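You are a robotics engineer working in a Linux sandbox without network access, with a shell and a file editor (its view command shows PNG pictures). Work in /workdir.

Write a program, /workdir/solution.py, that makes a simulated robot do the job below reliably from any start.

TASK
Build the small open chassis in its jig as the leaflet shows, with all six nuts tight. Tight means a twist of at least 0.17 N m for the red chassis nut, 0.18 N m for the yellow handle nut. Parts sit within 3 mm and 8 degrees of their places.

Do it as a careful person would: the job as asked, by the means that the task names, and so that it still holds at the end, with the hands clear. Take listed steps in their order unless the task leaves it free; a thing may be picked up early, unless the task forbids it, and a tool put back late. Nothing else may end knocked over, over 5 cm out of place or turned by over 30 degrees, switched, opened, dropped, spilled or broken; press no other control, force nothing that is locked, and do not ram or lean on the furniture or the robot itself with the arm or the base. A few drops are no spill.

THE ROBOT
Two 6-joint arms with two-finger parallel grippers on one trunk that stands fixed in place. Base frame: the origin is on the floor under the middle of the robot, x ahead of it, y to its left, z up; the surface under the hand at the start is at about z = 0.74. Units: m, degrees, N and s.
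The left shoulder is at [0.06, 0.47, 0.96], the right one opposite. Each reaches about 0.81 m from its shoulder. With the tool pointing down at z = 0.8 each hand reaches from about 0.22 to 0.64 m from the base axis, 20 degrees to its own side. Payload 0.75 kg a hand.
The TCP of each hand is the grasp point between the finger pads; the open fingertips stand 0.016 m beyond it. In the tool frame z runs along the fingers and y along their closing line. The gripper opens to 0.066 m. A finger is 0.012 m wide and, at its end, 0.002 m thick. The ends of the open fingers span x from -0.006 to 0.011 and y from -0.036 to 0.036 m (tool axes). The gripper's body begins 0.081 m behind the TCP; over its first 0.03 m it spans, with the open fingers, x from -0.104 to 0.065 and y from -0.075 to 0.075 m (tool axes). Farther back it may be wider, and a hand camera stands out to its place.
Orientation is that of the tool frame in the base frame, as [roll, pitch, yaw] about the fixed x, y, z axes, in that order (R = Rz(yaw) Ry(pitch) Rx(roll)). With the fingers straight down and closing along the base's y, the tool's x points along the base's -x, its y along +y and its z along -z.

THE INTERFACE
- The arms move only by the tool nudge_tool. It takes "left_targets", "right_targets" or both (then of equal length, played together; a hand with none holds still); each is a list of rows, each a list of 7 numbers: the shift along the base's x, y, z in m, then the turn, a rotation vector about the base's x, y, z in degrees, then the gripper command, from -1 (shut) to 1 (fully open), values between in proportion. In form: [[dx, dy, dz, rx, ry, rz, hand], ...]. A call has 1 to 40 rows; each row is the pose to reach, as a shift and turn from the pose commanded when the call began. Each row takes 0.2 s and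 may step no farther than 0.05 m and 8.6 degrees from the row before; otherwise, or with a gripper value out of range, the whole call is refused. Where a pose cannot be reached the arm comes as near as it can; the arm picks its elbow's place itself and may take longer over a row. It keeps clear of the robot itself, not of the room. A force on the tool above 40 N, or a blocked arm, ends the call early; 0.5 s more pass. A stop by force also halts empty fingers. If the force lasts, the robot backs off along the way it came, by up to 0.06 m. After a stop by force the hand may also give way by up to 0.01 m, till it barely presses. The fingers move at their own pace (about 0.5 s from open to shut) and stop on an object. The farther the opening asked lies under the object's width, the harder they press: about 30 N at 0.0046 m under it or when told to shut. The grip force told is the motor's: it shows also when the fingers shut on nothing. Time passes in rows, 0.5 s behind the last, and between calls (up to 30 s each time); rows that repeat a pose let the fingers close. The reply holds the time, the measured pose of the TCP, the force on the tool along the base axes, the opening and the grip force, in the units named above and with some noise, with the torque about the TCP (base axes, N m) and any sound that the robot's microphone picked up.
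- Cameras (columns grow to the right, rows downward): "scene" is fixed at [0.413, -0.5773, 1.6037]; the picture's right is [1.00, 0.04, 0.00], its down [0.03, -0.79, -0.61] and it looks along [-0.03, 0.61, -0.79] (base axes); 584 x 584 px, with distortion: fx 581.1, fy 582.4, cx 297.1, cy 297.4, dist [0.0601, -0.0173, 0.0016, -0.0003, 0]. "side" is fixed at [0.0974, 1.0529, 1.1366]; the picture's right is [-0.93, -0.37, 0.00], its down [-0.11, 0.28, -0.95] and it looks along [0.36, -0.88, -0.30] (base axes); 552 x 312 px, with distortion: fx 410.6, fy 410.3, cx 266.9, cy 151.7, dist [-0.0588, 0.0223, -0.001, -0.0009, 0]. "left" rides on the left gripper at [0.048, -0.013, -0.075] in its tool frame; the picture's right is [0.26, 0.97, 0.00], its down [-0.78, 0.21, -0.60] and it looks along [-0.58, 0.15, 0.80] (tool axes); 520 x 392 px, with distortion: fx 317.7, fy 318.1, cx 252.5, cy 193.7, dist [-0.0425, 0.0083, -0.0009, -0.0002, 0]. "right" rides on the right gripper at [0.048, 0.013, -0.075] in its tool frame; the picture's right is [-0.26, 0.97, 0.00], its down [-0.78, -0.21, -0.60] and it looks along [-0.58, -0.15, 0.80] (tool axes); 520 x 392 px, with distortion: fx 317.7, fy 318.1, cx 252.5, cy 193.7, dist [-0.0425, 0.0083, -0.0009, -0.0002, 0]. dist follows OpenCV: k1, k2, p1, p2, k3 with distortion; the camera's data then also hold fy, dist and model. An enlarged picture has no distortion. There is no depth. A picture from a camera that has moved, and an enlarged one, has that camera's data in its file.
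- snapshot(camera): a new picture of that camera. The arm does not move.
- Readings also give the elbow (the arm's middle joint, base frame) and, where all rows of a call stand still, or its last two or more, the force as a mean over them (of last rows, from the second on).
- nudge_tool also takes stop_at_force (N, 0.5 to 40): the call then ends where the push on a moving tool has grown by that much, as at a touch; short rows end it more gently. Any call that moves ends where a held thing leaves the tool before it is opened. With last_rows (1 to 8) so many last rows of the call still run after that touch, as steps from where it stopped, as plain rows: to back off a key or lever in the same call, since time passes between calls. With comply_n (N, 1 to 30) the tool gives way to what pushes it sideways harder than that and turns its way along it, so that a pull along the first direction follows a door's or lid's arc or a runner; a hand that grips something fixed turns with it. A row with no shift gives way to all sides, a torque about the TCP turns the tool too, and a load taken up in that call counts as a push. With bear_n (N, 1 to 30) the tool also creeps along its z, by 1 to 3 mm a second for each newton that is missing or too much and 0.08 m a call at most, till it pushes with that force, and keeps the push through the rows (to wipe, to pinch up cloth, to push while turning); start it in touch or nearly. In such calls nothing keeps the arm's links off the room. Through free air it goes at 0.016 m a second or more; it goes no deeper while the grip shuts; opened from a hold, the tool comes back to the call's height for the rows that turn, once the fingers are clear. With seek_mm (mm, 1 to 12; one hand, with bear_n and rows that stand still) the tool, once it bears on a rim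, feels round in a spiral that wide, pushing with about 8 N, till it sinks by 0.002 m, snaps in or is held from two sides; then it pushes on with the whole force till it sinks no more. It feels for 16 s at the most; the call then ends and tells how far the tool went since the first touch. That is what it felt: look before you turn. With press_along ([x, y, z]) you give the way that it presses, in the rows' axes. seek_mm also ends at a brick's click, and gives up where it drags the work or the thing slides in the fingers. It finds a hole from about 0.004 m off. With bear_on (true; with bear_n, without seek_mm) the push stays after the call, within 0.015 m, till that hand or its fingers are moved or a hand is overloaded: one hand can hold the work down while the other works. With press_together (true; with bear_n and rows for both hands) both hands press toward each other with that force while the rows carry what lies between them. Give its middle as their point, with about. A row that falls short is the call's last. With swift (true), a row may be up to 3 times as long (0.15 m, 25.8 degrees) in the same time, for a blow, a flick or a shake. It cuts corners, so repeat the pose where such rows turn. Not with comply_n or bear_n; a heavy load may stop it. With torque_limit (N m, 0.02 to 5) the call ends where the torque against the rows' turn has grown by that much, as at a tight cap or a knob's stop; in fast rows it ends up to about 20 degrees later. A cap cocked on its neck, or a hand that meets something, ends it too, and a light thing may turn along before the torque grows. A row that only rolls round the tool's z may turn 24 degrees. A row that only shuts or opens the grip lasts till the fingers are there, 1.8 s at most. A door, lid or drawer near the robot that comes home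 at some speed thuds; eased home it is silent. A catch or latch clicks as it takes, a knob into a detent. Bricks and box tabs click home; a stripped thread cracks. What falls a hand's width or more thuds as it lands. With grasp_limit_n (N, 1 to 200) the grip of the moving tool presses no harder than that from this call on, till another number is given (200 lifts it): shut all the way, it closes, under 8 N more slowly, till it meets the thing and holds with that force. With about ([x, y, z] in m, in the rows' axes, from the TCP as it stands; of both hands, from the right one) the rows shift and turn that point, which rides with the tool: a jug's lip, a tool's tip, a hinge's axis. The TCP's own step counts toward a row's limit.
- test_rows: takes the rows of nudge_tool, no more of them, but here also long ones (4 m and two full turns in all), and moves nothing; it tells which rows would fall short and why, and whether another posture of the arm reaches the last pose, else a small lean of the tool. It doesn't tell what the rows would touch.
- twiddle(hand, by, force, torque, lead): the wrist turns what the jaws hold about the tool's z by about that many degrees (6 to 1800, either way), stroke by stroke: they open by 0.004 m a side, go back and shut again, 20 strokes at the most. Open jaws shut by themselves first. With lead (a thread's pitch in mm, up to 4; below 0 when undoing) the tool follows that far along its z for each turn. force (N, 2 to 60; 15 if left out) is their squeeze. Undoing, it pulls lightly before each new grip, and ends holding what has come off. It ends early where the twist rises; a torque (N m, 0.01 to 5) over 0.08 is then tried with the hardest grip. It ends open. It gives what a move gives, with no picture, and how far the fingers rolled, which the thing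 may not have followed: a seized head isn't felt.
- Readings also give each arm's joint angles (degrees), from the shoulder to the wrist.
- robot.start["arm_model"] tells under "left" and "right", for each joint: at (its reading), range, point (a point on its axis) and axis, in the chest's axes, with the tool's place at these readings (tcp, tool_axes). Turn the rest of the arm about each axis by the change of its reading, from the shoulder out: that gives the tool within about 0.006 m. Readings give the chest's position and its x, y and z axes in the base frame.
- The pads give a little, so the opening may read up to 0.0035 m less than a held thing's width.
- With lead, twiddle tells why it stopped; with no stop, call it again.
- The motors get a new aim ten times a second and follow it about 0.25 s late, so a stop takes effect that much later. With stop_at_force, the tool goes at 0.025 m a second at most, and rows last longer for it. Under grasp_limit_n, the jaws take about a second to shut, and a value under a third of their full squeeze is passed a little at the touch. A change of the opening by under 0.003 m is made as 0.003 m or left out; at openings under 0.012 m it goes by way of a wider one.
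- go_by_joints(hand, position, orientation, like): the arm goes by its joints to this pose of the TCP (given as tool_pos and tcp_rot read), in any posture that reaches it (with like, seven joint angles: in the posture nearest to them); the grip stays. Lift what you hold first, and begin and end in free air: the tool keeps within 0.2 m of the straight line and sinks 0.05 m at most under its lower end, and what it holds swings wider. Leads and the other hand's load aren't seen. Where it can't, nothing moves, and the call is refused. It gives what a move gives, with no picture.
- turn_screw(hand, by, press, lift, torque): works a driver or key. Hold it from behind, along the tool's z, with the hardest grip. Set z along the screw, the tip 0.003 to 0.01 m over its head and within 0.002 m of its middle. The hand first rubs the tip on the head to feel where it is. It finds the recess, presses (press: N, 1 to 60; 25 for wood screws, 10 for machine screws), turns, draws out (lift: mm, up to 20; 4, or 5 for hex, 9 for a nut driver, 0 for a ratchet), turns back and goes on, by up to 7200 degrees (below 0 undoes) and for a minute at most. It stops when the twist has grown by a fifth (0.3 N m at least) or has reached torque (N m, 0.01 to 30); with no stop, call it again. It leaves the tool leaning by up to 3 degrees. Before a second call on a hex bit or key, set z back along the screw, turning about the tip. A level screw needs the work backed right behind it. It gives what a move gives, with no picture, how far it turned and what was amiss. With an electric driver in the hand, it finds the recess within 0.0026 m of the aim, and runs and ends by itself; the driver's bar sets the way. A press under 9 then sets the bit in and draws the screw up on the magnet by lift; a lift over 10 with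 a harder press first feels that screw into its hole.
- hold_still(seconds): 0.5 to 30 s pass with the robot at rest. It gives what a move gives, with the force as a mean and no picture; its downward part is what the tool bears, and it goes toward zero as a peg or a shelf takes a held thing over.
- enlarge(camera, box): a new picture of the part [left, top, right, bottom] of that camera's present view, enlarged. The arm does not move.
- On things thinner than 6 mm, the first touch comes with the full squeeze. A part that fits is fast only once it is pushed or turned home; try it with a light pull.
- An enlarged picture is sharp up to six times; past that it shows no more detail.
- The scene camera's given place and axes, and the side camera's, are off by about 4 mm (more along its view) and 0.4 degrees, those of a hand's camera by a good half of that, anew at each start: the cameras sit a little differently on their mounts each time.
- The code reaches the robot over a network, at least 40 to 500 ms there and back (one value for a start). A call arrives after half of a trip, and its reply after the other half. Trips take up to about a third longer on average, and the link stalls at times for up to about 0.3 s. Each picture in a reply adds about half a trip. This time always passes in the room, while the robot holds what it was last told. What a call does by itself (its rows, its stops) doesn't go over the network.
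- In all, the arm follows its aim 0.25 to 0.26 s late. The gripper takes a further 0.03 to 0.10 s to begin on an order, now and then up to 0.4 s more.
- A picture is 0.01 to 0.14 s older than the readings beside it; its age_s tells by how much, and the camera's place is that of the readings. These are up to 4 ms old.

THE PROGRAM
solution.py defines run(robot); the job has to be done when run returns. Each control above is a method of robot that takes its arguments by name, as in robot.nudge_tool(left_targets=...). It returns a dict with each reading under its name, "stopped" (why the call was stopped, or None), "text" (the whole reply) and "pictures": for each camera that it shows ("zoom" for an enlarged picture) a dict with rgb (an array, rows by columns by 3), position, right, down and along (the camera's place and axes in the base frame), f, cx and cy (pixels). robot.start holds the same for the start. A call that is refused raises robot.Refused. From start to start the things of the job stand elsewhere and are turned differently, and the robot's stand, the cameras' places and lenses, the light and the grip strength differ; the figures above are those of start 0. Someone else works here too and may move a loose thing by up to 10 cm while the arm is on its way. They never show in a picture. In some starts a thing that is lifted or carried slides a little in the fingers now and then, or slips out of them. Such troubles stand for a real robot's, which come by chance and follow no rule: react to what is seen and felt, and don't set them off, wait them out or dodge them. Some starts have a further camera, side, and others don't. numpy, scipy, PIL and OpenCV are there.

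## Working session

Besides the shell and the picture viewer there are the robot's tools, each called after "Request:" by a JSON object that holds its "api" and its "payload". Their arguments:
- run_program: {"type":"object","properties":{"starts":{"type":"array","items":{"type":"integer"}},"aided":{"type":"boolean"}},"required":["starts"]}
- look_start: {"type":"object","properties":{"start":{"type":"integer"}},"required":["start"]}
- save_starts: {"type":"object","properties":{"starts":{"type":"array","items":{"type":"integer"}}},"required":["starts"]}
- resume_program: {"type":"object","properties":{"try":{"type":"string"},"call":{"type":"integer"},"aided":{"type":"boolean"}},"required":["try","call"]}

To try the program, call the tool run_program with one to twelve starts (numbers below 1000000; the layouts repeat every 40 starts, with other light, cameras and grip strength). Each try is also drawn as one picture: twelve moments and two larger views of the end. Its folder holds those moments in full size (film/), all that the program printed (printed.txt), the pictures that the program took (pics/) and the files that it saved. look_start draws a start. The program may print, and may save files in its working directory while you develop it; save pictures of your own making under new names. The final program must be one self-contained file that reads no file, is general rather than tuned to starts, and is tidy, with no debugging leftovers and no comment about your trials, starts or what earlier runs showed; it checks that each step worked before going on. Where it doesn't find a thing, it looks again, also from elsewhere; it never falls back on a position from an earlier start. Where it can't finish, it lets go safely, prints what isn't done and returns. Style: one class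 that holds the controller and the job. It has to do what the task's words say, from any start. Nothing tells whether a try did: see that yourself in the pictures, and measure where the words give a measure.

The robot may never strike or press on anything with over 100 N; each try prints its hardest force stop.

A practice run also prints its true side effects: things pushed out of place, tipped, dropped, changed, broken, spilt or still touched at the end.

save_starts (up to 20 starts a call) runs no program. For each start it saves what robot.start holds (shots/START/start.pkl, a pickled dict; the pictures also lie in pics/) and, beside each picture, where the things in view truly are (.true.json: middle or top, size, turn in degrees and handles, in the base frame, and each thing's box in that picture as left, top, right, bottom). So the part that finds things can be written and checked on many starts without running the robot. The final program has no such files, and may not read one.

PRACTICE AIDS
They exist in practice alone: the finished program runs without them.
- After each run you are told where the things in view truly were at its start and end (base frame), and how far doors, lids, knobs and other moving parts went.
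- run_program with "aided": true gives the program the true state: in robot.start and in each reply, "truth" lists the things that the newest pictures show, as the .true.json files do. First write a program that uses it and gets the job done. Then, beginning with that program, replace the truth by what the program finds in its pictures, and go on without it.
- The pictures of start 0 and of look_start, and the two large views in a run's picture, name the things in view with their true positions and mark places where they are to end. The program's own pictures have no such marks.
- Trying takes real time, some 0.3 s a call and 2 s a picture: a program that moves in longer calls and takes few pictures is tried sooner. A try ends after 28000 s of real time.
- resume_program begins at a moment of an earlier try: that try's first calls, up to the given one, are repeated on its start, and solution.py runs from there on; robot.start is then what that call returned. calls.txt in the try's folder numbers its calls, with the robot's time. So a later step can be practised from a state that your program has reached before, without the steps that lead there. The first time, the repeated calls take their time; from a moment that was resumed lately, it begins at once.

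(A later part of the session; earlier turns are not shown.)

Request:
{"api": "run_program", "payload": {"starts": [2]}}

```text
start 2: the program ran to its end; ended at 2 s after 13 calls; force stops 0; side effects: none; picture: runs/003_start2/film.png
truly, at the start (base frame, m): chassis foot middle [0.298, 0.116, 0.773], turned 171.0 degrees; chassis foot middle [0.306, 0.06, 0.773], turned -136.0 degrees; chassis foot middle [0.326, -0.166, 0.773], turned -121.0 degrees; chassis foot middle [0.417, -0.292, 0.773], turned 110.0 degrees; long black rail middle [0.435, 0.182, 0.755], turned 1.0 degrees; black cross rail middle [0.496, 0.301, 0.791], turned -4.0 degrees; silver upright middle [0.697, 0.244, 0.77], turned -151.0 degrees; blue board carrier middle [0.503, -0.221, 0.748], turned -7.0 degrees; long black rail middle [0.501, 0.237, 0.755], turned -8.0 degrees; black cross rail middle [0.523, 0.372, 0.791], turned -15.0 degrees; silver upright middle [0.408, 0.139, 0.77], turned -28.0 degrees; blue board carrier middle [0.537, -0.299, 0.748], turned 0.0 degrees; orange carrying handle middle [0.471, -0.154, 0.758], turned 1.0 degrees; red chassis nut middle [0.354, -0.284, 0.747], turned 84.0 degrees; red chassis nut middle [0.402, -0.401, 0.747], turned -35.0 degrees; red chassis nut middle [0.53, -0.341, 0.747], turned -8.0 degrees
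truly, at the end (base frame, m): chassis foot middle [0.298, 0.116, 0.773], turned 171.0 degrees; chassis foot middle [0.306, 0.06, 0.773], turned -136.0 degrees; chassis foot middle [0.326, -0.166, 0.773], turned -121.0 degrees; chassis foot middle [0.417, -0.292, 0.773], turned 110.0 degrees; long black rail middle [0.435, 0.182, 0.755], turned 1.0 degrees; black cross rail middle [0.496, 0.301, 0.791], turned -4.0 degrees; silver upright middle [0.697, 0.244, 0.77], turned -151.0 degrees; blue board carrier middle [0.503, -0.221, 0.748], turned -7.0 degrees; long black rail middle [0.501, 0.237, 0.755], turned -8.0 degrees; black cross rail middle [0.523, 0.372, 0.791], turned -15.0 degrees; silver upright middle [0.408, 0.139, 0.77], turned -28.0 degrees; blue board carrier middle [0.537, -0.299, 0.748], turned 0.0 degrees; orange carrying handle middle [0.471, -0.154, 0.758], turned 1.0 degrees; red chassis nut middle [0.354, -0.284, 0.747], turned 84.0 degrees; red chassis nut middle [0.402, -0.401, 0.747], turned -35.0 degrees; red chassis nut middle [0.53, -0.341, 0.747], turned -8.0 degrees
```

```bash
cd /workdir; cat > rect.py <<'E'
import json,glob,cv2,numpy as np
fs=sorted(glob.glob('runs/003_start2/pics/*zoom.png'))
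print(fs)
base=json.load(open('runs/003_start2/pics/000_scene.json'))
# mosaic in undistorted image at 6x
S=6;f=base['f']*S
W=np.zeros((584*S,584*S,3),np.uint8)
for fn in fs:
    j=json.load(open(fn[:-3]+'json')); im=cv2.imread(fn)
    k=f/j['f']
    M=np.array([[k,0,base['cx']*S-k*j['cx']],[0,k,base['cy']*S-k*j['cy']]])
    w=cv2.warpAffine(im,M,W.shape[:2],flags=cv2.INTER_CUBIC); m=cv2.warpAffine(np.ones(im.shape[:2],np.uint8),M,W.shape[:2],flags=cv2.INTER_NEAREST)
    m=cv2.erode(m,np.ones((5,5)))
    W[m>0]=w[m>0]
src=np.float32([[370,-2],[560,117],[421,327],[281,175]])*S
H=cv2.getPerspectiveTransform(src,np.float32([[0,0],[1700,0],[1700,1400],[0,1400]]))
cv2.imwrite('pics/leaf.png',cv2.warpPerspective(W,H,(1700,1400),flags=cv2.INTER_CUBIC))
cv2.imwrite('pics/m1.png',W[120*S:380*S,80*S:380*S])
E
python3 rect.py
```

```text
['runs/003_start2/pics/001_zoom.png', 'runs/003_start2/pics/002_zoom.png', 'runs/003_start2/pics/003_zoom.png', 'runs/003_start2/pics/004_zoom.png', 'runs/003_start2/pics/005_zoom.png', 'runs/003_start2/pics/006_zoom.png', 'runs/003_start2/pics/007_zoom.png', 'runs/003_start2/pics/008_zoom.png', 'runs/003_start2/pics/009_zoom.png', 'runs/003_start2/pics/010_zoom.png', 'runs/003_start2/pics/011_zoom.png', 'runs/003_start2/pics/012_zoom.png', 'runs/003_start2/pics/013_zoom.png']
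```

View /workdir/pics/leaf.png

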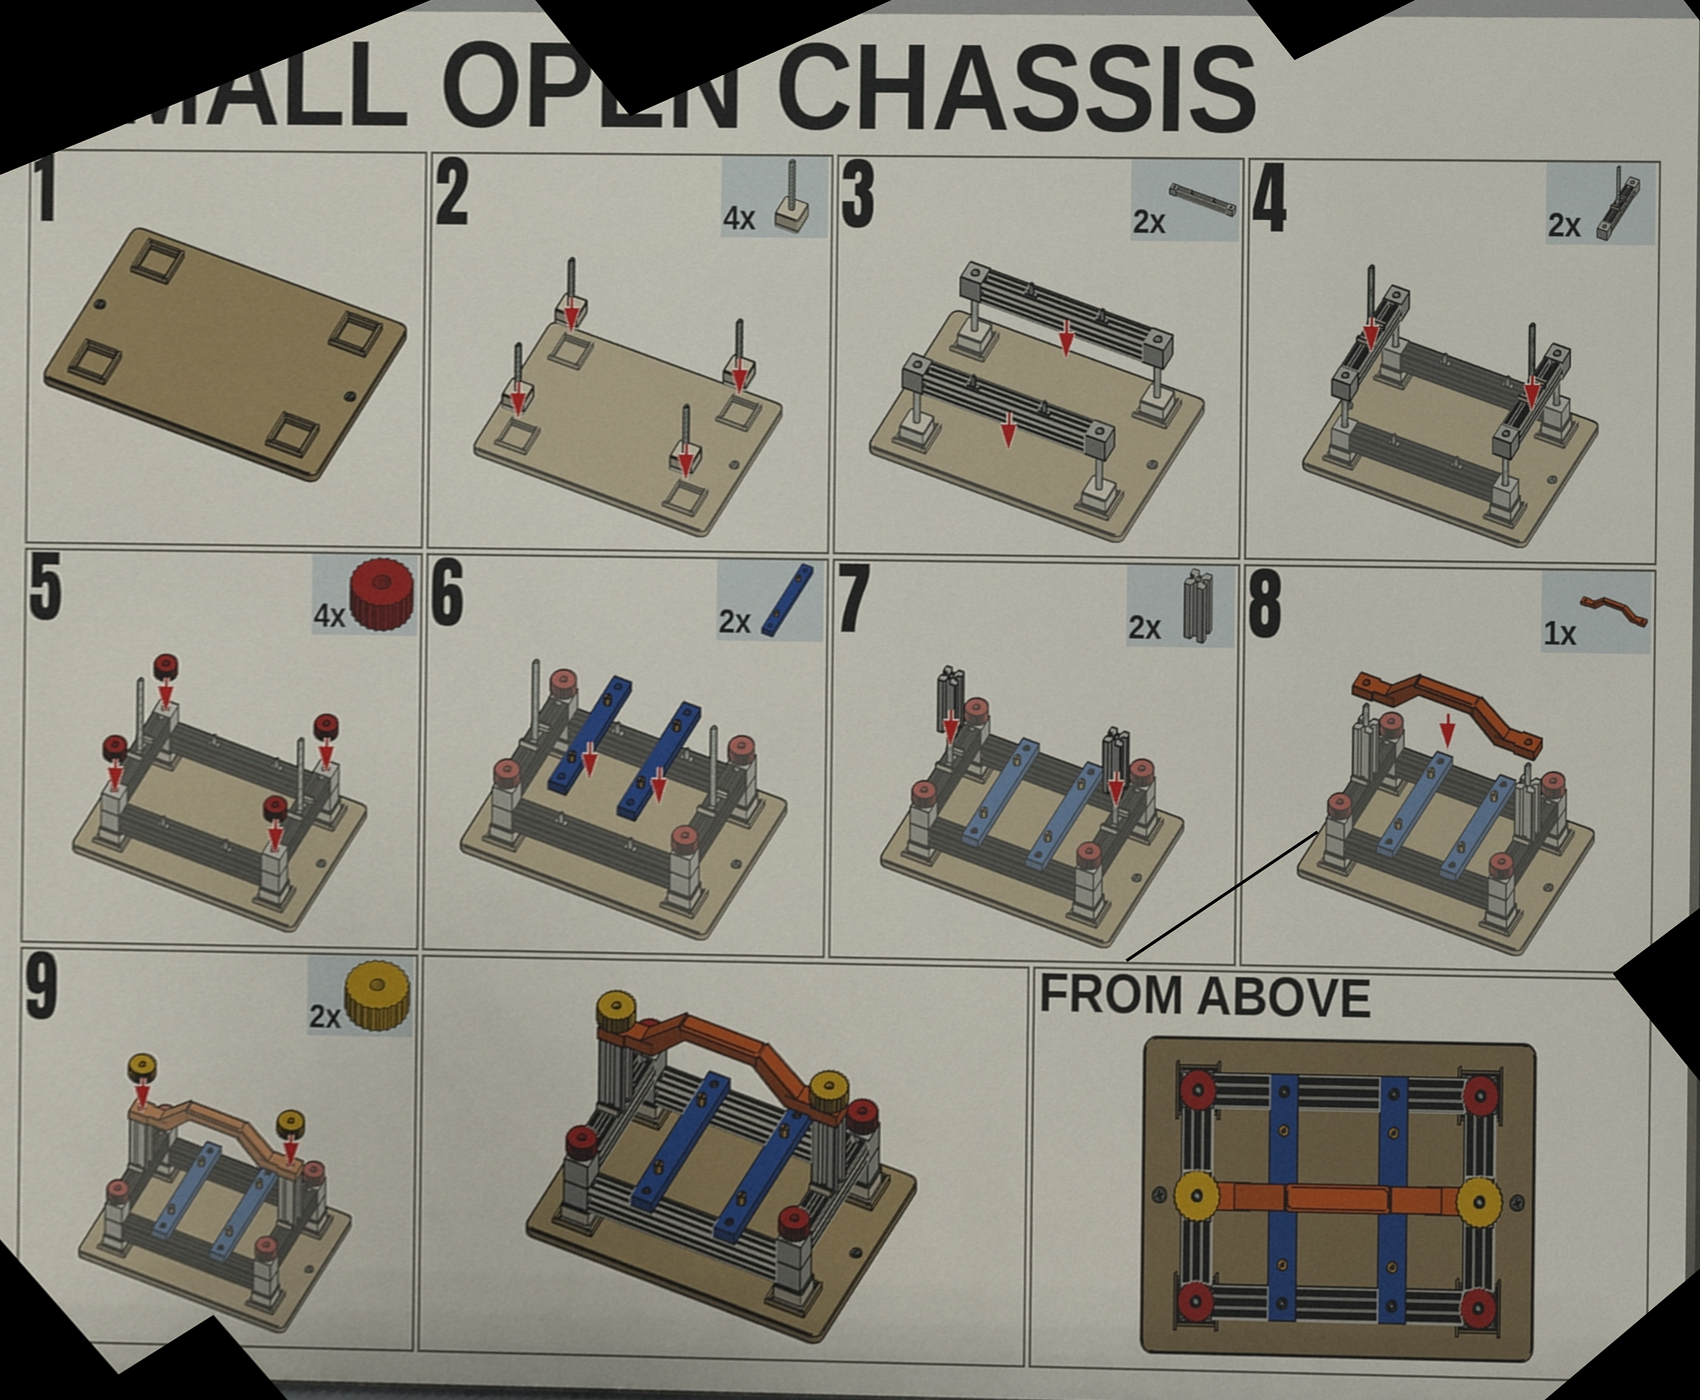

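View /workdir/pics/m1.png

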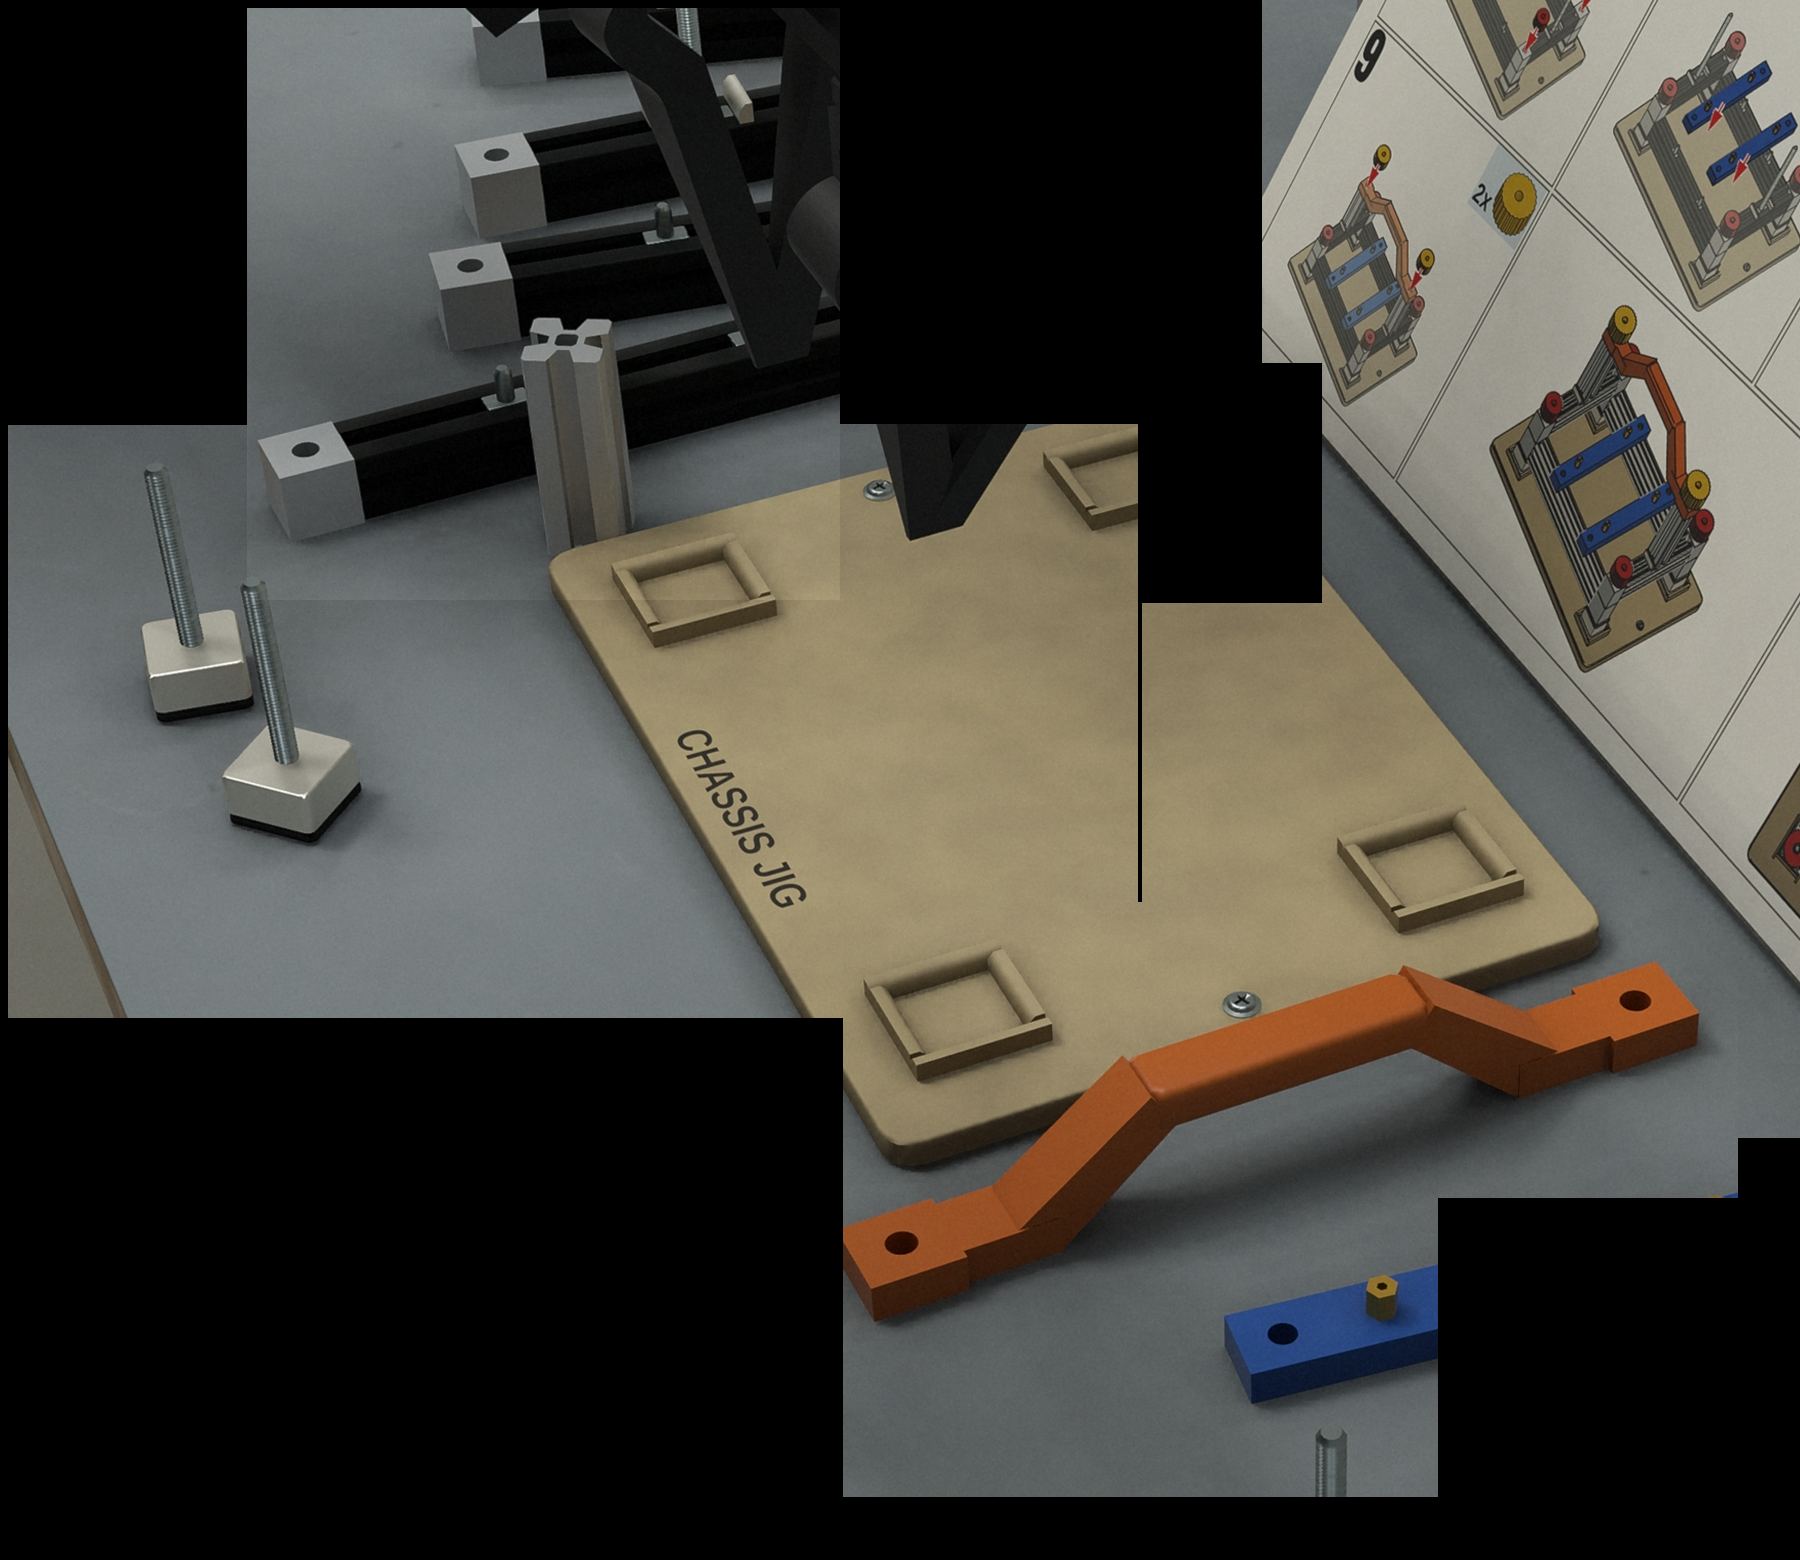

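```bash
cd /workdir; cat > util.py <<'E'
import numpy as np, cv2, json, pickle, glob
def proj(p,X):
    X=np.asarray(X,float)-np.asarray(p['position'])
    z=X@np.asarray(p['along']); x=X@np.asarray(p['right'])/z; y=X@np.asarray(p['down'])/z
    if p.get('dist') is not None:
        k1,k2,p1,p2,k3=p['dist']; r=x*x+y*y; g=1+r*(k1+r*(k2+r*k3))
        x,y=x*g+2*p1*x*y+p2*(r+2*x*x), y*g+p1*(r+2*y*y)+2*p2*x*y
    return np.stack([p['f']*x+p['cx'],p.get('fy',p['f'])*y+p['cy']],-1)
def ortho(p,z=0.748,x0=0.15,x1=0.85,y0=-0.6,y1=0.7,res=0.002):
    xs=np.arange(x1,x0,-res); ys=np.arange(y1,y0,-res)
    X,Y=np.meshgrid(xs,ys,indexing='ij'); uv=proj(p,np.stack([X,Y,np.full_like(X,z)],-1)).astype(np.float32)
    return cv2.remap(p['rgb'],uv[...,0],uv[...,1],cv2.INTER_LINEAR)
def loadpic(fn):
    j=json.load(open(fn[:-3]+'json')); 
    for k in ('position','right','down','along'): j[k]=np.array(j[k])
    j['rgb']=cv2.imread(fn)[...,::-1].copy(); return j
def tile(ims,cols,fn):
    h=max(i.shape[0] for i in ims); w=max(i.shape[1] for i in ims); rows=-(-len(ims)//cols)
    W=np.zeros((h*rows,w*cols,3),np.uint8)
    for k,i in enumerate(ims):
        if i.ndim==2: i=np.dstack([i]*3)
        W[h*(k//cols):h*(k//cols)+i.shape[0],w*(k%cols):w*(k%cols)+i.shape[1]]=i
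    cv2.imwrite(fn,W[...,::-1])
E
cat > o1.py <<'E'
from util import *
ims=[]
for s in range(20):
    d=pickle.load(open(f'shots/{s}/start.pkl','rb'))
    o=ortho(d['pictures']['scene'],res=0.0028).copy()
    for sy in (0.47,-0.47):
        cv2.circle(o,(int((0.7-sy)/0.0028),int((0.85-0.06)/0.0028)),int(0.6/0.0028),(255,0,255),1)
    cv2.putText(o,str(s),(5,20),0,0.7,(255,255,0),2)
    ims.append(o)
tile(ims,4,'pics/m1.png')
E
python3 o1.py
```

```text
(no output)
```

View /workdir/pics/m1.png

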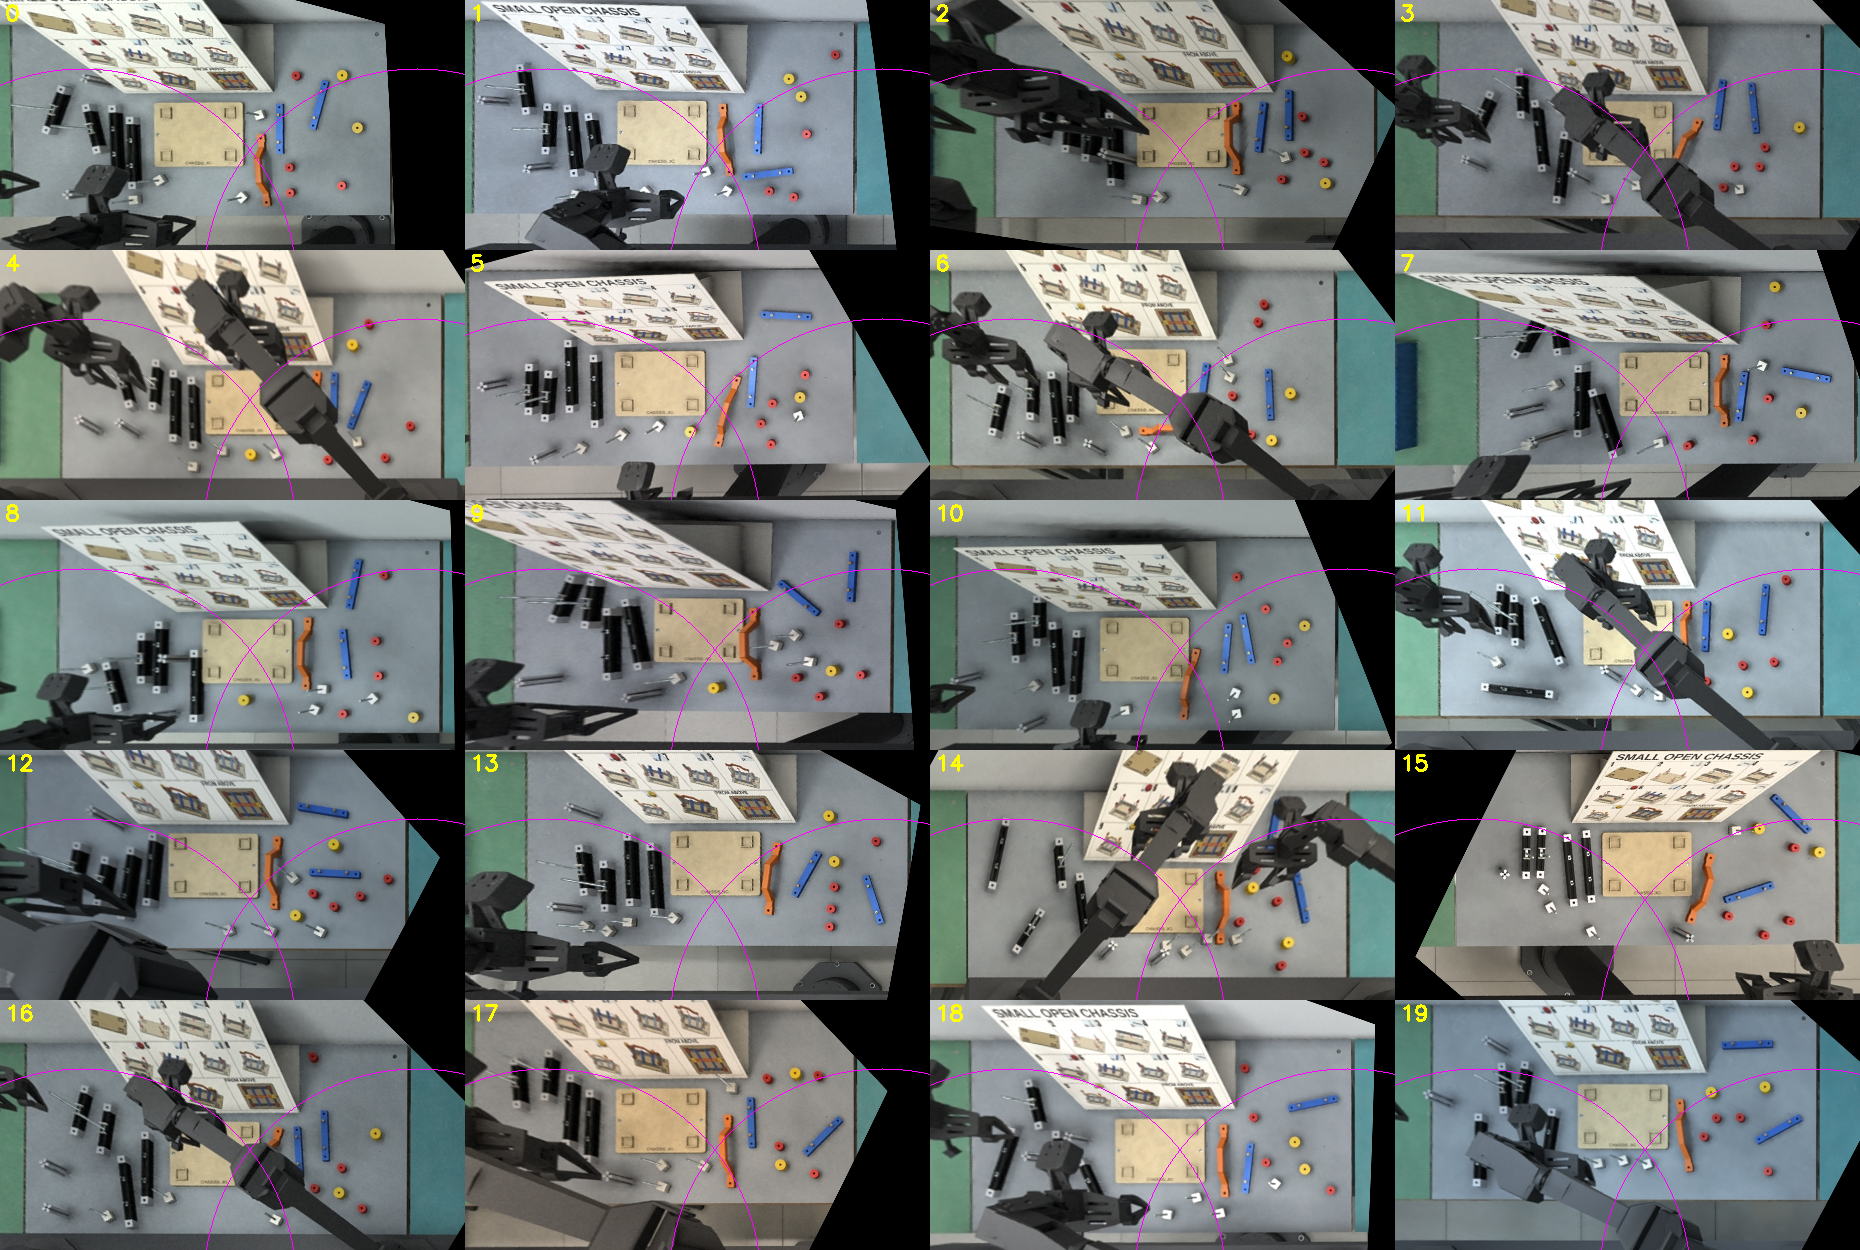

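```bash
cd /workdir; cat > solution.py <<'E'
import time, os, numpy as np
def run(robot):
    print(os.getcwd(), os.listdir('.'), os.cpu_count())
    print([a for a in dir(robot) if not a.startswith('_')])
    def go(rows,**k):
        t=time.time()
        r=robot.nudge_tool(left_targets=rows,**k)
        print(rows[-1], r['time_s'], r['left_tool_pos'], r['left_tcp_rot'], r['left_joint angles'], r['left_force'], list(r['pictures']), round(time.time()-t,2))
        return r
    r=go([[0.01*i,-0.012*i,-0.01*i,0,0,0,1] for i in range(1,11)])
    print(r['text']); print([k for k in r])
    for ax in range(3):
        for s in (1,-1):
            for n in range(6):
                row=[0,0,0,0,0,0,1]; row[ax]=0.002*s
                r=go([row])
    r=robot.hold_still(seconds=3); print(r['text'])
    t=time.time(); r=robot.snapshot(camera='left'); print(time.time()-t, r['text'], list(r))
    t=time.time(); r=robot.enlarge(camera='left',box=[100,100,300,300]); print(time.time()-t, r['text'], list(r), r['pictures']['zoom']['rgb'].shape)
    r=robot.test_rows(left_targets=[[0.02*i,-0.02*i,0,0,0,0,1] for i in range(1,11)]); print(r)
E
```

```text
(no output)
```

Request:
{"api": "run_program", "payload": {"starts": [0]}}

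```text
start 0: the program ran to its end; ended at 44 s after 41 calls; force stops 0; side effects: none; picture: runs/004_start0/film.png
truly, at the start (base frame, m): chassis foot middle [0.298, 0.329, 0.773], turned -86.0 degrees; chassis foot middle [0.303, 0.027, 0.773], turned 134.0 degrees; chassis foot middle [0.352, 0.258, 0.773], turned -58.0 degrees; chassis foot middle [0.533, -0.024, 0.773], turned -162.0 degrees; long black rail middle [0.429, 0.329, 0.755], turned 1.0 degrees; black cross rail middle [0.496, 0.438, 0.791], turned 13.0 degrees; silver upright middle [0.319, 0.455, 0.77], turned -45.0 degrees; blue board carrier middle [0.495, -0.078, 0.748], turned 0.0 degrees; long black rail middle [0.461, 0.377, 0.755], turned 2.0 degrees; black cross rail middle [0.55, 0.542, 0.791], turned -21.0 degrees; silver upright middle [0.625, 0.405, 0.77], turned 64.0 degrees; blue board carrier middle [0.561, -0.189, 0.748], turned -16.0 degrees; orange carrying handle middle [0.379, -0.033, 0.758], turned 5.0 degrees; red chassis nut middle [0.315, -0.109, 0.747], turned -87.0 degrees; red chassis nut middle [0.641, -0.127, 0.747], turned 156.0 degrees; red chassis nut middle [0.386, -0.107, 0.747], turned 89.0 degrees
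truly, at the end (base frame, m): chassis foot middle [0.298, 0.329, 0.773], turned -86.0 degrees; chassis foot middle [0.303, 0.027, 0.773], turned 134.0 degrees; chassis foot middle [0.352, 0.258, 0.773], turned -58.0 degrees; chassis foot middle [0.533, -0.024, 0.773], turned -162.0 degrees; long black rail middle [0.429, 0.329, 0.755], turned 1.0 degrees; black cross rail middle [0.496, 0.438, 0.791], turned 13.0 degrees; silver upright middle [0.319, 0.455, 0.77], turned -45.0 degrees; blue board carrier middle [0.495, -0.078, 0.748], turned 0.0 degrees; long black rail middle [0.461, 0.377, 0.755], turned 2.0 degrees; black cross rail middle [0.55, 0.542, 0.791], turned -21.0 degrees; silver upright middle [0.625, 0.405, 0.77], turned 64.0 degrees; blue board carrier middle [0.561, -0.189, 0.748], turned -16.0 degrees; orange carrying handle middle [0.379, -0.033, 0.758], turned 5.0 degrees; red chassis nut middle [0.315, -0.109, 0.747], turned -87.0 degrees; red chassis nut middle [0.641, -0.127, 0.747], turned 156.0 degrees; red chassis nut middle [0.386, -0.107, 0.747], turned 89.0 degrees
 30.3, 0.0, 78.9, 0.1, 72.3, 33.5] [-1.7, 1.8, -3.5] [] 0.5
[0, 0, 0.002, 0, 0, 0, 1] 33.1 [0.4598, 0.2036, 0.8911] [179.2, -1.5, 179.9] [33.6, 30.3, 0.0, 78.8, 0.1, 72.6, 33.5] [-2.1, 3.1, -3.9] [] 0.73
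[0, 0, -0.002, 0, 0, 0, 1] 34.1 [0.4605, 0.2034, 0.8921] [179.2, -1.3, 179.9] [33.6, 30.3, 0.0, 78.6, 0.1, 72.6, 33.5] [-4.4, 3.0, -4.2] [] 0.49
[0, 0, -0.002, 0, 0, 0, 1] 35.0 [0.4605, 0.2034, 0.8921] [179.3, -1.3, 179.9] [33.6, 30.3, 0.0, 78.6, 0.1, 72.6, 33.5] [2.2, -1.0, 0.0] [] 0.48
[0, 0, -0.002, 0, 0, 0, 1] 36.0 [0.4621, 0.2021, 0.8918] [179.5, -0.9, 179.9] [33.6, 30.3, 0.0, 78.6, 0.1, 72.1, 33.5] [5.3, -2.1, 2.2] [] 0.48
[0, 0, -0.002, 0, 0, 0, 1] 37.0 [0.4626, 0.2018, 0.8912] [179.7, -0.7, 179.9] [33.6, 30.3, 0.0, 78.7, 0.1, 71.8, 33.5] [6.2, -3.9, 2.5] [] 0.47
[0, 0, -0.002, 0, 0, 0, 1] 38.1 [0.4623, 0.2019, 0.8902] [179.7, -0.6, 179.9] [33.6, 30.3, 0.0, 79.0, 0.1, 71.5, 33.5] [5.5, -1.5, 2.5] [] 0.5
[0, 0, -0.002, 0, 0, 0, 1] 39.1 [0.4628, 0.2015, 0.8901] [179.8, -0.5, 179.9] [33.6, 30.3, 0.0, 79.0, 0.1, 71.3, 33.5] [2.2, -0.8, 2.9] [] 0.81
time_s: 43.0
left_tool_pos: [0.4628, 0.2015, 0.8901]
left_tcp_rot: [179.8, -0.5, 179.9]
left_force: [2.0, -1.3, 3.5]
left_mean force: [1.82, -0.96, 3.16]
left_wrist_torque: [0.1, 0.28, 0.01]
left_finger_gap: 0.0661
left_finger_force: 0.0
left_joint angles: [33.6, 30.3, 0.0, 79.0, 0.1, 71.3, 33.5]
left_elbow: [0.229, 0.3581, 1.189]
right_tool_pos: [0.2868, -0.0126, 1.0084]
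right_tcp_rot: [-179.1, -0.6, -179.7]
right_force: [-6.2, -13.0, -5.2]
right_mean force: [-6.04, -12.53, -5.7]
right_wrist_torque: [0.24, -0.17, 0.04]
right_finger_gap: 0.0661
right_finger_force: 0.1
right_joint angles: [63.6, 33.7, 0.0, 50.2, 0.1, 97.2, 63.2]
right_elbow: [0.156, -0.2769, 1.1759]
chest position: [-0.0001, 0.0002, 0.9601]
chest axes: [[1.0, 0.0, 0.0], [0.0, 1.0, 0.0], [0.0, 0.0, 1.0]]
0.5815467834472656 taken ['stopped', 'text', 'taken', 'pictures']
0.6955859661102295 1.93 times; it has an f, cx and cy of its own ['stopped', 'text', '1.93 times; it has an f, cx and cy of its own', 'pictures'] (392, 520, 3)
{'stopped': None, 'text': 'left hand would fall short: row 4, 5, 6, 7, 8, 9, 10 (row 4: joint 2 at its end (1 is at the shoulder); short by 0.006 m and 0.0 degrees; no clear posture reaches the last pose from here)', 'left hand would fall short': 'row 4, 5, 6, 7, 8, 9, 10 (row 4: joint 2 at its end (1 is at the shoulder); short by 0.006 m and 0.0 degrees; no clear posture reaches the last pose from here)', 'pictures': {}}
```

```bash
cd /workdir; cat runs/004_start0/printed.txt | head -64; ls runs/004_start0/pics
```

```text
/workdir/runs/004_start0 ['.link', 'solution.py', 'printed.txt', 'pics'] 2
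['Refused', 'start']
[0.1, -0.12, -0.1, 0, 0, 0, 1] 2.8 [0.4605, 0.2033, 0.8887] [179.7, -0.6, 179.9] [33.6, 29.9, 0.0, 79.9, 0.1, 70.9, 33.4] [-10.2, 7.1, -0.6] [] 1.41
time_s: 2.8
left_tool_pos: [0.4605, 0.2033, 0.8887]
left_tcp_rot: [179.7, -0.6, 179.9]
left_force: [-10.2, 7.1, -0.6]
left_wrist_torque: [-0.19, -0.17, 0.01]
left_finger_gap: 0.0661
left_finger_force: 0.0
left_joint angles: [33.6, 29.9, 0.0, 79.9, 0.1, 70.9, 33.4]
left_elbow: [0.228, 0.3589, 1.1901]
right_tool_pos: [0.2868, -0.0126, 1.0084]
right_tcp_rot: [-179.1, -0.6, -179.7]
right_force: [-5.4, -13.6, -6.5]
right_wrist_torque: [0.29, -0.18, 0.0]
right_finger_gap: 0.0661
right_finger_force: 0.0
right_joint angles: [63.6, 33.7, 0.0, 50.2, 0.1, 97.2, 63.2]
right_elbow: [0.156, -0.2769, 1.1759]
left joints allow a turn about the tool's z of: [200.0, -140.0]
chest position: [-0.0001, 0.0002, 0.9601]
chest axes: [[1.0, 0.0, 0.0], [0.0, 1.0, 0.0], [0.0, 0.0, 1.0]]
['stopped', 'text', 'time_s', 'left_tool_pos', 'left_tcp_rot', 'left_force', 'left_wrist_torque', 'left_finger_gap', 'left_finger_force', 'left_joint angles', 'left_elbow', 'right_tool_pos', 'right_tcp_rot', 'right_force', 'right_wrist_torque', 'right_finger_gap', 'right_finger_force', 'right_joint angles', 'right_elbow', "left joints allow a turn about the tool's z of", 'chest position', 'chest axes', 'pictures']
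[0.002, 0, 0, 0, 0, 0, 1] 3.7 [0.4623, 0.2022, 0.8884] [179.7, -0.6, 179.9] [33.6, 30.3, 0.0, 79.3, 0.1, 71.0, 33.4] [-9.9, 7.0, -0.2] [] 0.5
[0.002, 0, 0, 0, 0, 0, 1] 4.8 [0.4638, 0.2013, 0.8888] [179.7, -0.6, 179.9] [33.6, 30.7, 0.0, 78.7, 0.1, 71.3, 33.4] [-10.7, 6.8, -1.6] [] 0.52
[0.002, 0, 0, 0, 0, 0, 1] 5.7 [0.4658, 0.2018, 0.889] [179.7, -0.6, 180.0] [33.4, 30.9, 0.0, 78.2, 0.1, 71.5, 33.4] [-10.7, 6.2, -0.3] [] 0.49
[0.002, 0, 0, 0, 0, 0, 1] 6.7 [0.4673, 0.2005, 0.8891] [179.7, -0.6, 180.0] [33.4, 31.3, 0.0, 77.6, 0.1, 71.8, 33.3] [-11.0, 7.8, -0.1] [] 0.8
[0.002, 0, 0, 0, 0, 0, 1] 7.7 [0.4695, 0.201, 0.8885] [179.7, -0.6, 180.0] [33.3, 31.7, 0.0, 77.0, 0.1, 72.1, 33.2] [-11.0, 6.2, -0.4] [] 0.47
[0.002, 0, 0, 0, 0, 0, 1] 8.7 [0.4714, 0.2013, 0.8886] [179.7, -0.6, 180.0] [33.1, 32.0, 0.0, 76.5, 0.1, 72.3, 33.0] [-11.0, 6.1, -0.8] [] 0.47
[-0.002, 0, 0, 0, 0, 0, 1] 9.7 [0.4715, 0.2012, 0.8887] [179.7, -0.6, 180.0] [33.1, 32.0, 0.0, 76.4, 0.1, 72.3, 33.0] [3.4, -1.2, 1.9] [] 0.49
[-0.002, 0, 0, 0, 0, 0, 1] 10.7 [0.4706, 0.2016, 0.8872] [179.6, -0.8, -180.0] [33.1, 32.0, 0.0, 76.7, 0.1, 72.2, 33.0] [6.0, -3.1, 2.3] [] 0.5
[-0.002, 0, 0, 0, 0, 0, 1] 11.7 [0.4688, 0.2028, 0.8837] [179.4, -1.0, 180.0] [33.1, 32.0, 0.0, 77.3, 0.1, 71.9, 33.0] [7.7, -4.7, 0.8] [] 0.47
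[-0.002, 0, 0, 0, 0, 0, 1] 12.7 [0.4662, 0.203, 0.8808] [179.2, -1.4, -180.0] [33.3, 32.0, 0.0, 78.0, 0.1, 71.6, 33.1] [12.1, -6.7, -0.6] [] 0.71
[-0.002, 0, 0, 0, 0, 0, 1] 13.7 [0.464, 0.2038, 0.8782] [179.0, -1.7, -180.0] [33.3, 32.0, 0.0, 78.5, 0.1, 71.5, 33.2] [14.0, -9.0, -1.4] [] 0.51
[-0.002, 0, 0, 0, 0, 0, 1] 14.7 [0.4617, 0.2036, 0.8776] [179.0, -1.7, -180.0] [33.5, 31.7, 0.0, 79.1, 0.1, 71.1, 33.3] [12.4, -8.4, -2.0] [] 0.5
[0, 0.002, 0, 0, 0, 0, 1] 15.7 [0.4614, 0.2036, 0.8785] [179.1, -1.6, 179.9] [33.5, 31.5, 0.0, 79.2, 0.1, 71.1, 33.4] [13.6, -8.9, -3.3] [] 0.48
[0, 0.002, 0, 0, 0, 0, 1] 16.8 [0.4598, 0.2052, 0.8783] [179.0, -1.7, -180.0] [33.5, 31.2, 0.0, 79.8, 0.1, 70.9, 33.4] [14.0, -9.0, -2.2] [] 0.5
[0, 0.002, 0, 0, 0, 0, 1] 17.8 [0.4597, 0.2069, 0.8782] [179.0, -1.7, -180.0] [33.3, 31.0, 0.0, 80.2, 0.1, 70.8, 33.2] [12.2, -9.3, -2.3] [] 0.74
[0, 0.002, 0, 0, 0, 0, 1] 18.8 [0.4599, 0.2086, 0.8784] [179.0, -1.7, -180.0] [33.1, 30.8, 0.0, 80.5, 0.1, 70.6, 33.1] [13.1, -8.3, -1.9] [] 0.48
[0, 0.002, 0, 0, 0, 0, 1] 19.8 [0.4597, 0.2107, 0.8789] [179.1, -1.6, -180.0] [32.9, 30.5, 0.0, 80.9, 0.1, 70.5, 32.8] [13.7, -8.1, -2.8] [] 0.52
[0, 0.002, 0, 0, 0, 0, 1] 20.8 [0.4596, 0.2131, 0.8784] [179.1, -1.6, -180.0] [32.7, 30.3, 0.0, 81.3, 0.1, 70.2, 32.6] [13.7, -9.2, -2.8] [] 0.49
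[0, -0.002, 0, 0, 0, 0, 1] 21.8 [0.4596, 0.2131, 0.8784] [179.1, -1.6, -180.0] [32.7, 30.3, 0.0, 81.4, 0.1, 70.2, 32.6] [0.9, -0.7, -5.6] [] 0.48
[0, -0.002, 0, 0, 0, 0, 1] 22.8 [0.4602, 0.2122, 0.8794] [179.2, -1.5, 179.9] [32.7, 30.3, 0.0, 81.1, 0.1, 70.3, 32.6] [-2.0, 1.9, -4.1] [] 0.73
[0, -0.002, 0, 0, 0, 0, 1] 23.8 [0.4599, 0.2097, 0.8809] [179.2, -1.4, 179.9] [33.0, 30.3, 0.0, 80.9, 0.1, 70.4, 32.8] [-3.4, 2.3, -3.8] [] 0.47
[0, -0.002, 0, 0, 0, 0, 1] 25.0 [0.4609, 0.2076, 0.8832] [179.4, -1.1, 179.9] [33.1, 30.3, 0.0, 80.4, 0.1, 70.6, 33.0] [-6.4, 4.3, -2.9] [] 0.57
[0, -0.002, 0, 0, 0, 0, 1] 26.0 [0.4601, 0.2062, 0.8838] [179.4, -1.1, 179.9] [33.3, 30.3, 0.0, 80.3, 0.1, 70.7, 33.2] [-6.4, 4.1, -1.8] [] 0.48
[0, -0.002, 0, 0, 0, 0, 1] 27.0 [0.4614, 0.2044, 0.8867] [179.6, -0.8, 179.9] [33.4, 30.3, 0.0, 79.7, 0.1, 70.9, 33.3] [-8.3, 6.2, -1.4] [] 0.47
[0, 0, 0.002, 0, 0, 0, 1] 28.0 [0.461, 0.2034, 0.8874] [179.5, -0.9, 179.9] [33.6, 30.3, 0.0, 79.5, 0.1, 71.2, 33.4] [-8.0, 6.2, -2.0] [] 0.69
[0, 0, 0.002, 0, 0, 0, 1] 29.0 [0.4605, 0.204, 0.8877] [179.4, -1.1, 179.9] [33.6, 30.3, 0.0, 79.5, 0.1, 71.4, 33.4] [-6.2, 3.6, -2.1] [] 0.53
[0, 0, 0.002, 0, 0, 0, 1] 30.1 [0.461, 0.2038, 0.8887] [179.4, -1.0, 179.9] [33.6, 30.3, 0.0, 79.3, 0.1, 71.6, 33.4] [-4.7, 3.0, -2.9] [] 0.5
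[0, 0, 0.002, 0, 0, 0, 1] 31.1 [0.4602, 0.2033, 0.8896] [179.3, -1.2, 179.9] [33.6, 30.3, 0.0, 79.1, 0.1, 72.0, 33.5] [-3.6, 3.6, -3.8] [] 0.45
[0, 0, 0.002, 0, 0, 0, 1] 32.1 [0.4603, 0.2033, 0.8907] [179.3, -1.3, 179.9] [33.6, 30.3, 0.0, 78.9, 0.1, 72.3, 33.5] [-1.7, 1.8, -3.5] [] 0.5
[0, 0, 0.002, 0, 0, 0, 1] 33.1 [0.4598, 0.2036, 0.8911] [179.2, -1.5, 179.9] [33.6, 30.3, 0.0, 78.8, 0.1, 72.6, 33.5] [-2.1, 3.1, -3.9] [] 0.73
[0, 0, -0.002, 0, 0, 0, 1] 34.1 [0.4605, 0.2034, 0.8921] [179.2, -1.3, 179.9] [33.6, 30.3, 0.0, 78.6, 0.1, 72.6, 33.5] [-4.4, 3.0, -4.2] [] 0.49
[0, 0, -0.002, 0, 0, 0, 1] 35.0 [0.4605, 0.2034, 0.8921] [179.3, -1.3, 179.9] [33.6, 30.3, 0.0, 78.6, 0.1, 72.6, 33.5] [2.2, -1.0, 0.0] [] 0.48
[0, 0, -0.002, 0, 0, 0, 1] 36.0 [0.4621, 0.2021, 0.8918] [179.5, -0.9, 179.9] [33.6, 30.3, 0.0, 78.6, 0.1, 72.1, 33.5] [5.3, -2.1, 2.2] [] 0.48
[0, 0, -0.002, 0, 0, 0, 1] 37.0 [0.4626, 0.2018, 0.8912] [179.7, -0.7, 179.9] [33.6, 30.3, 0.0, 78.7, 0.1, 71.8, 33.5] [6.2, -3.9, 2.5] [] 0.47
[0, 0, -0.002, 0, 0, 0, 1] 38.1 [0.4623, 0.2019, 0.8902] [179.7, -0.6, 179.9] [33.6, 30.3, 0.0, 79.0, 0.1, 71.5, 33.5] [5.5, -1.5, 2.5] [] 0.5
[0, 0, -0.002, 0, 0, 0, 1] 39.1 [0.4628, 0.2015, 0.8901] [179.8, -0.5, 179.9] [33.6, 30.3, 0.0, 79.0, 0.1, 71.3, 33.5] [2.2, -0.8, 2.9] [] 0.81
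time_s: 43.0
left_tool_pos: [0.4628, 0.2015, 0.8901]
left_tcp_rot: [179.8, -0.5, 179.9]
left_force: [2.0, -1.3, 3.5]
000_left.json
000_left.png
000_right.json
000_right.png
000_scene.json
000_scene.png
000_side.json
000_side.png
046_left.json
046_left.png
048_zoom.json
048_zoom.png
```

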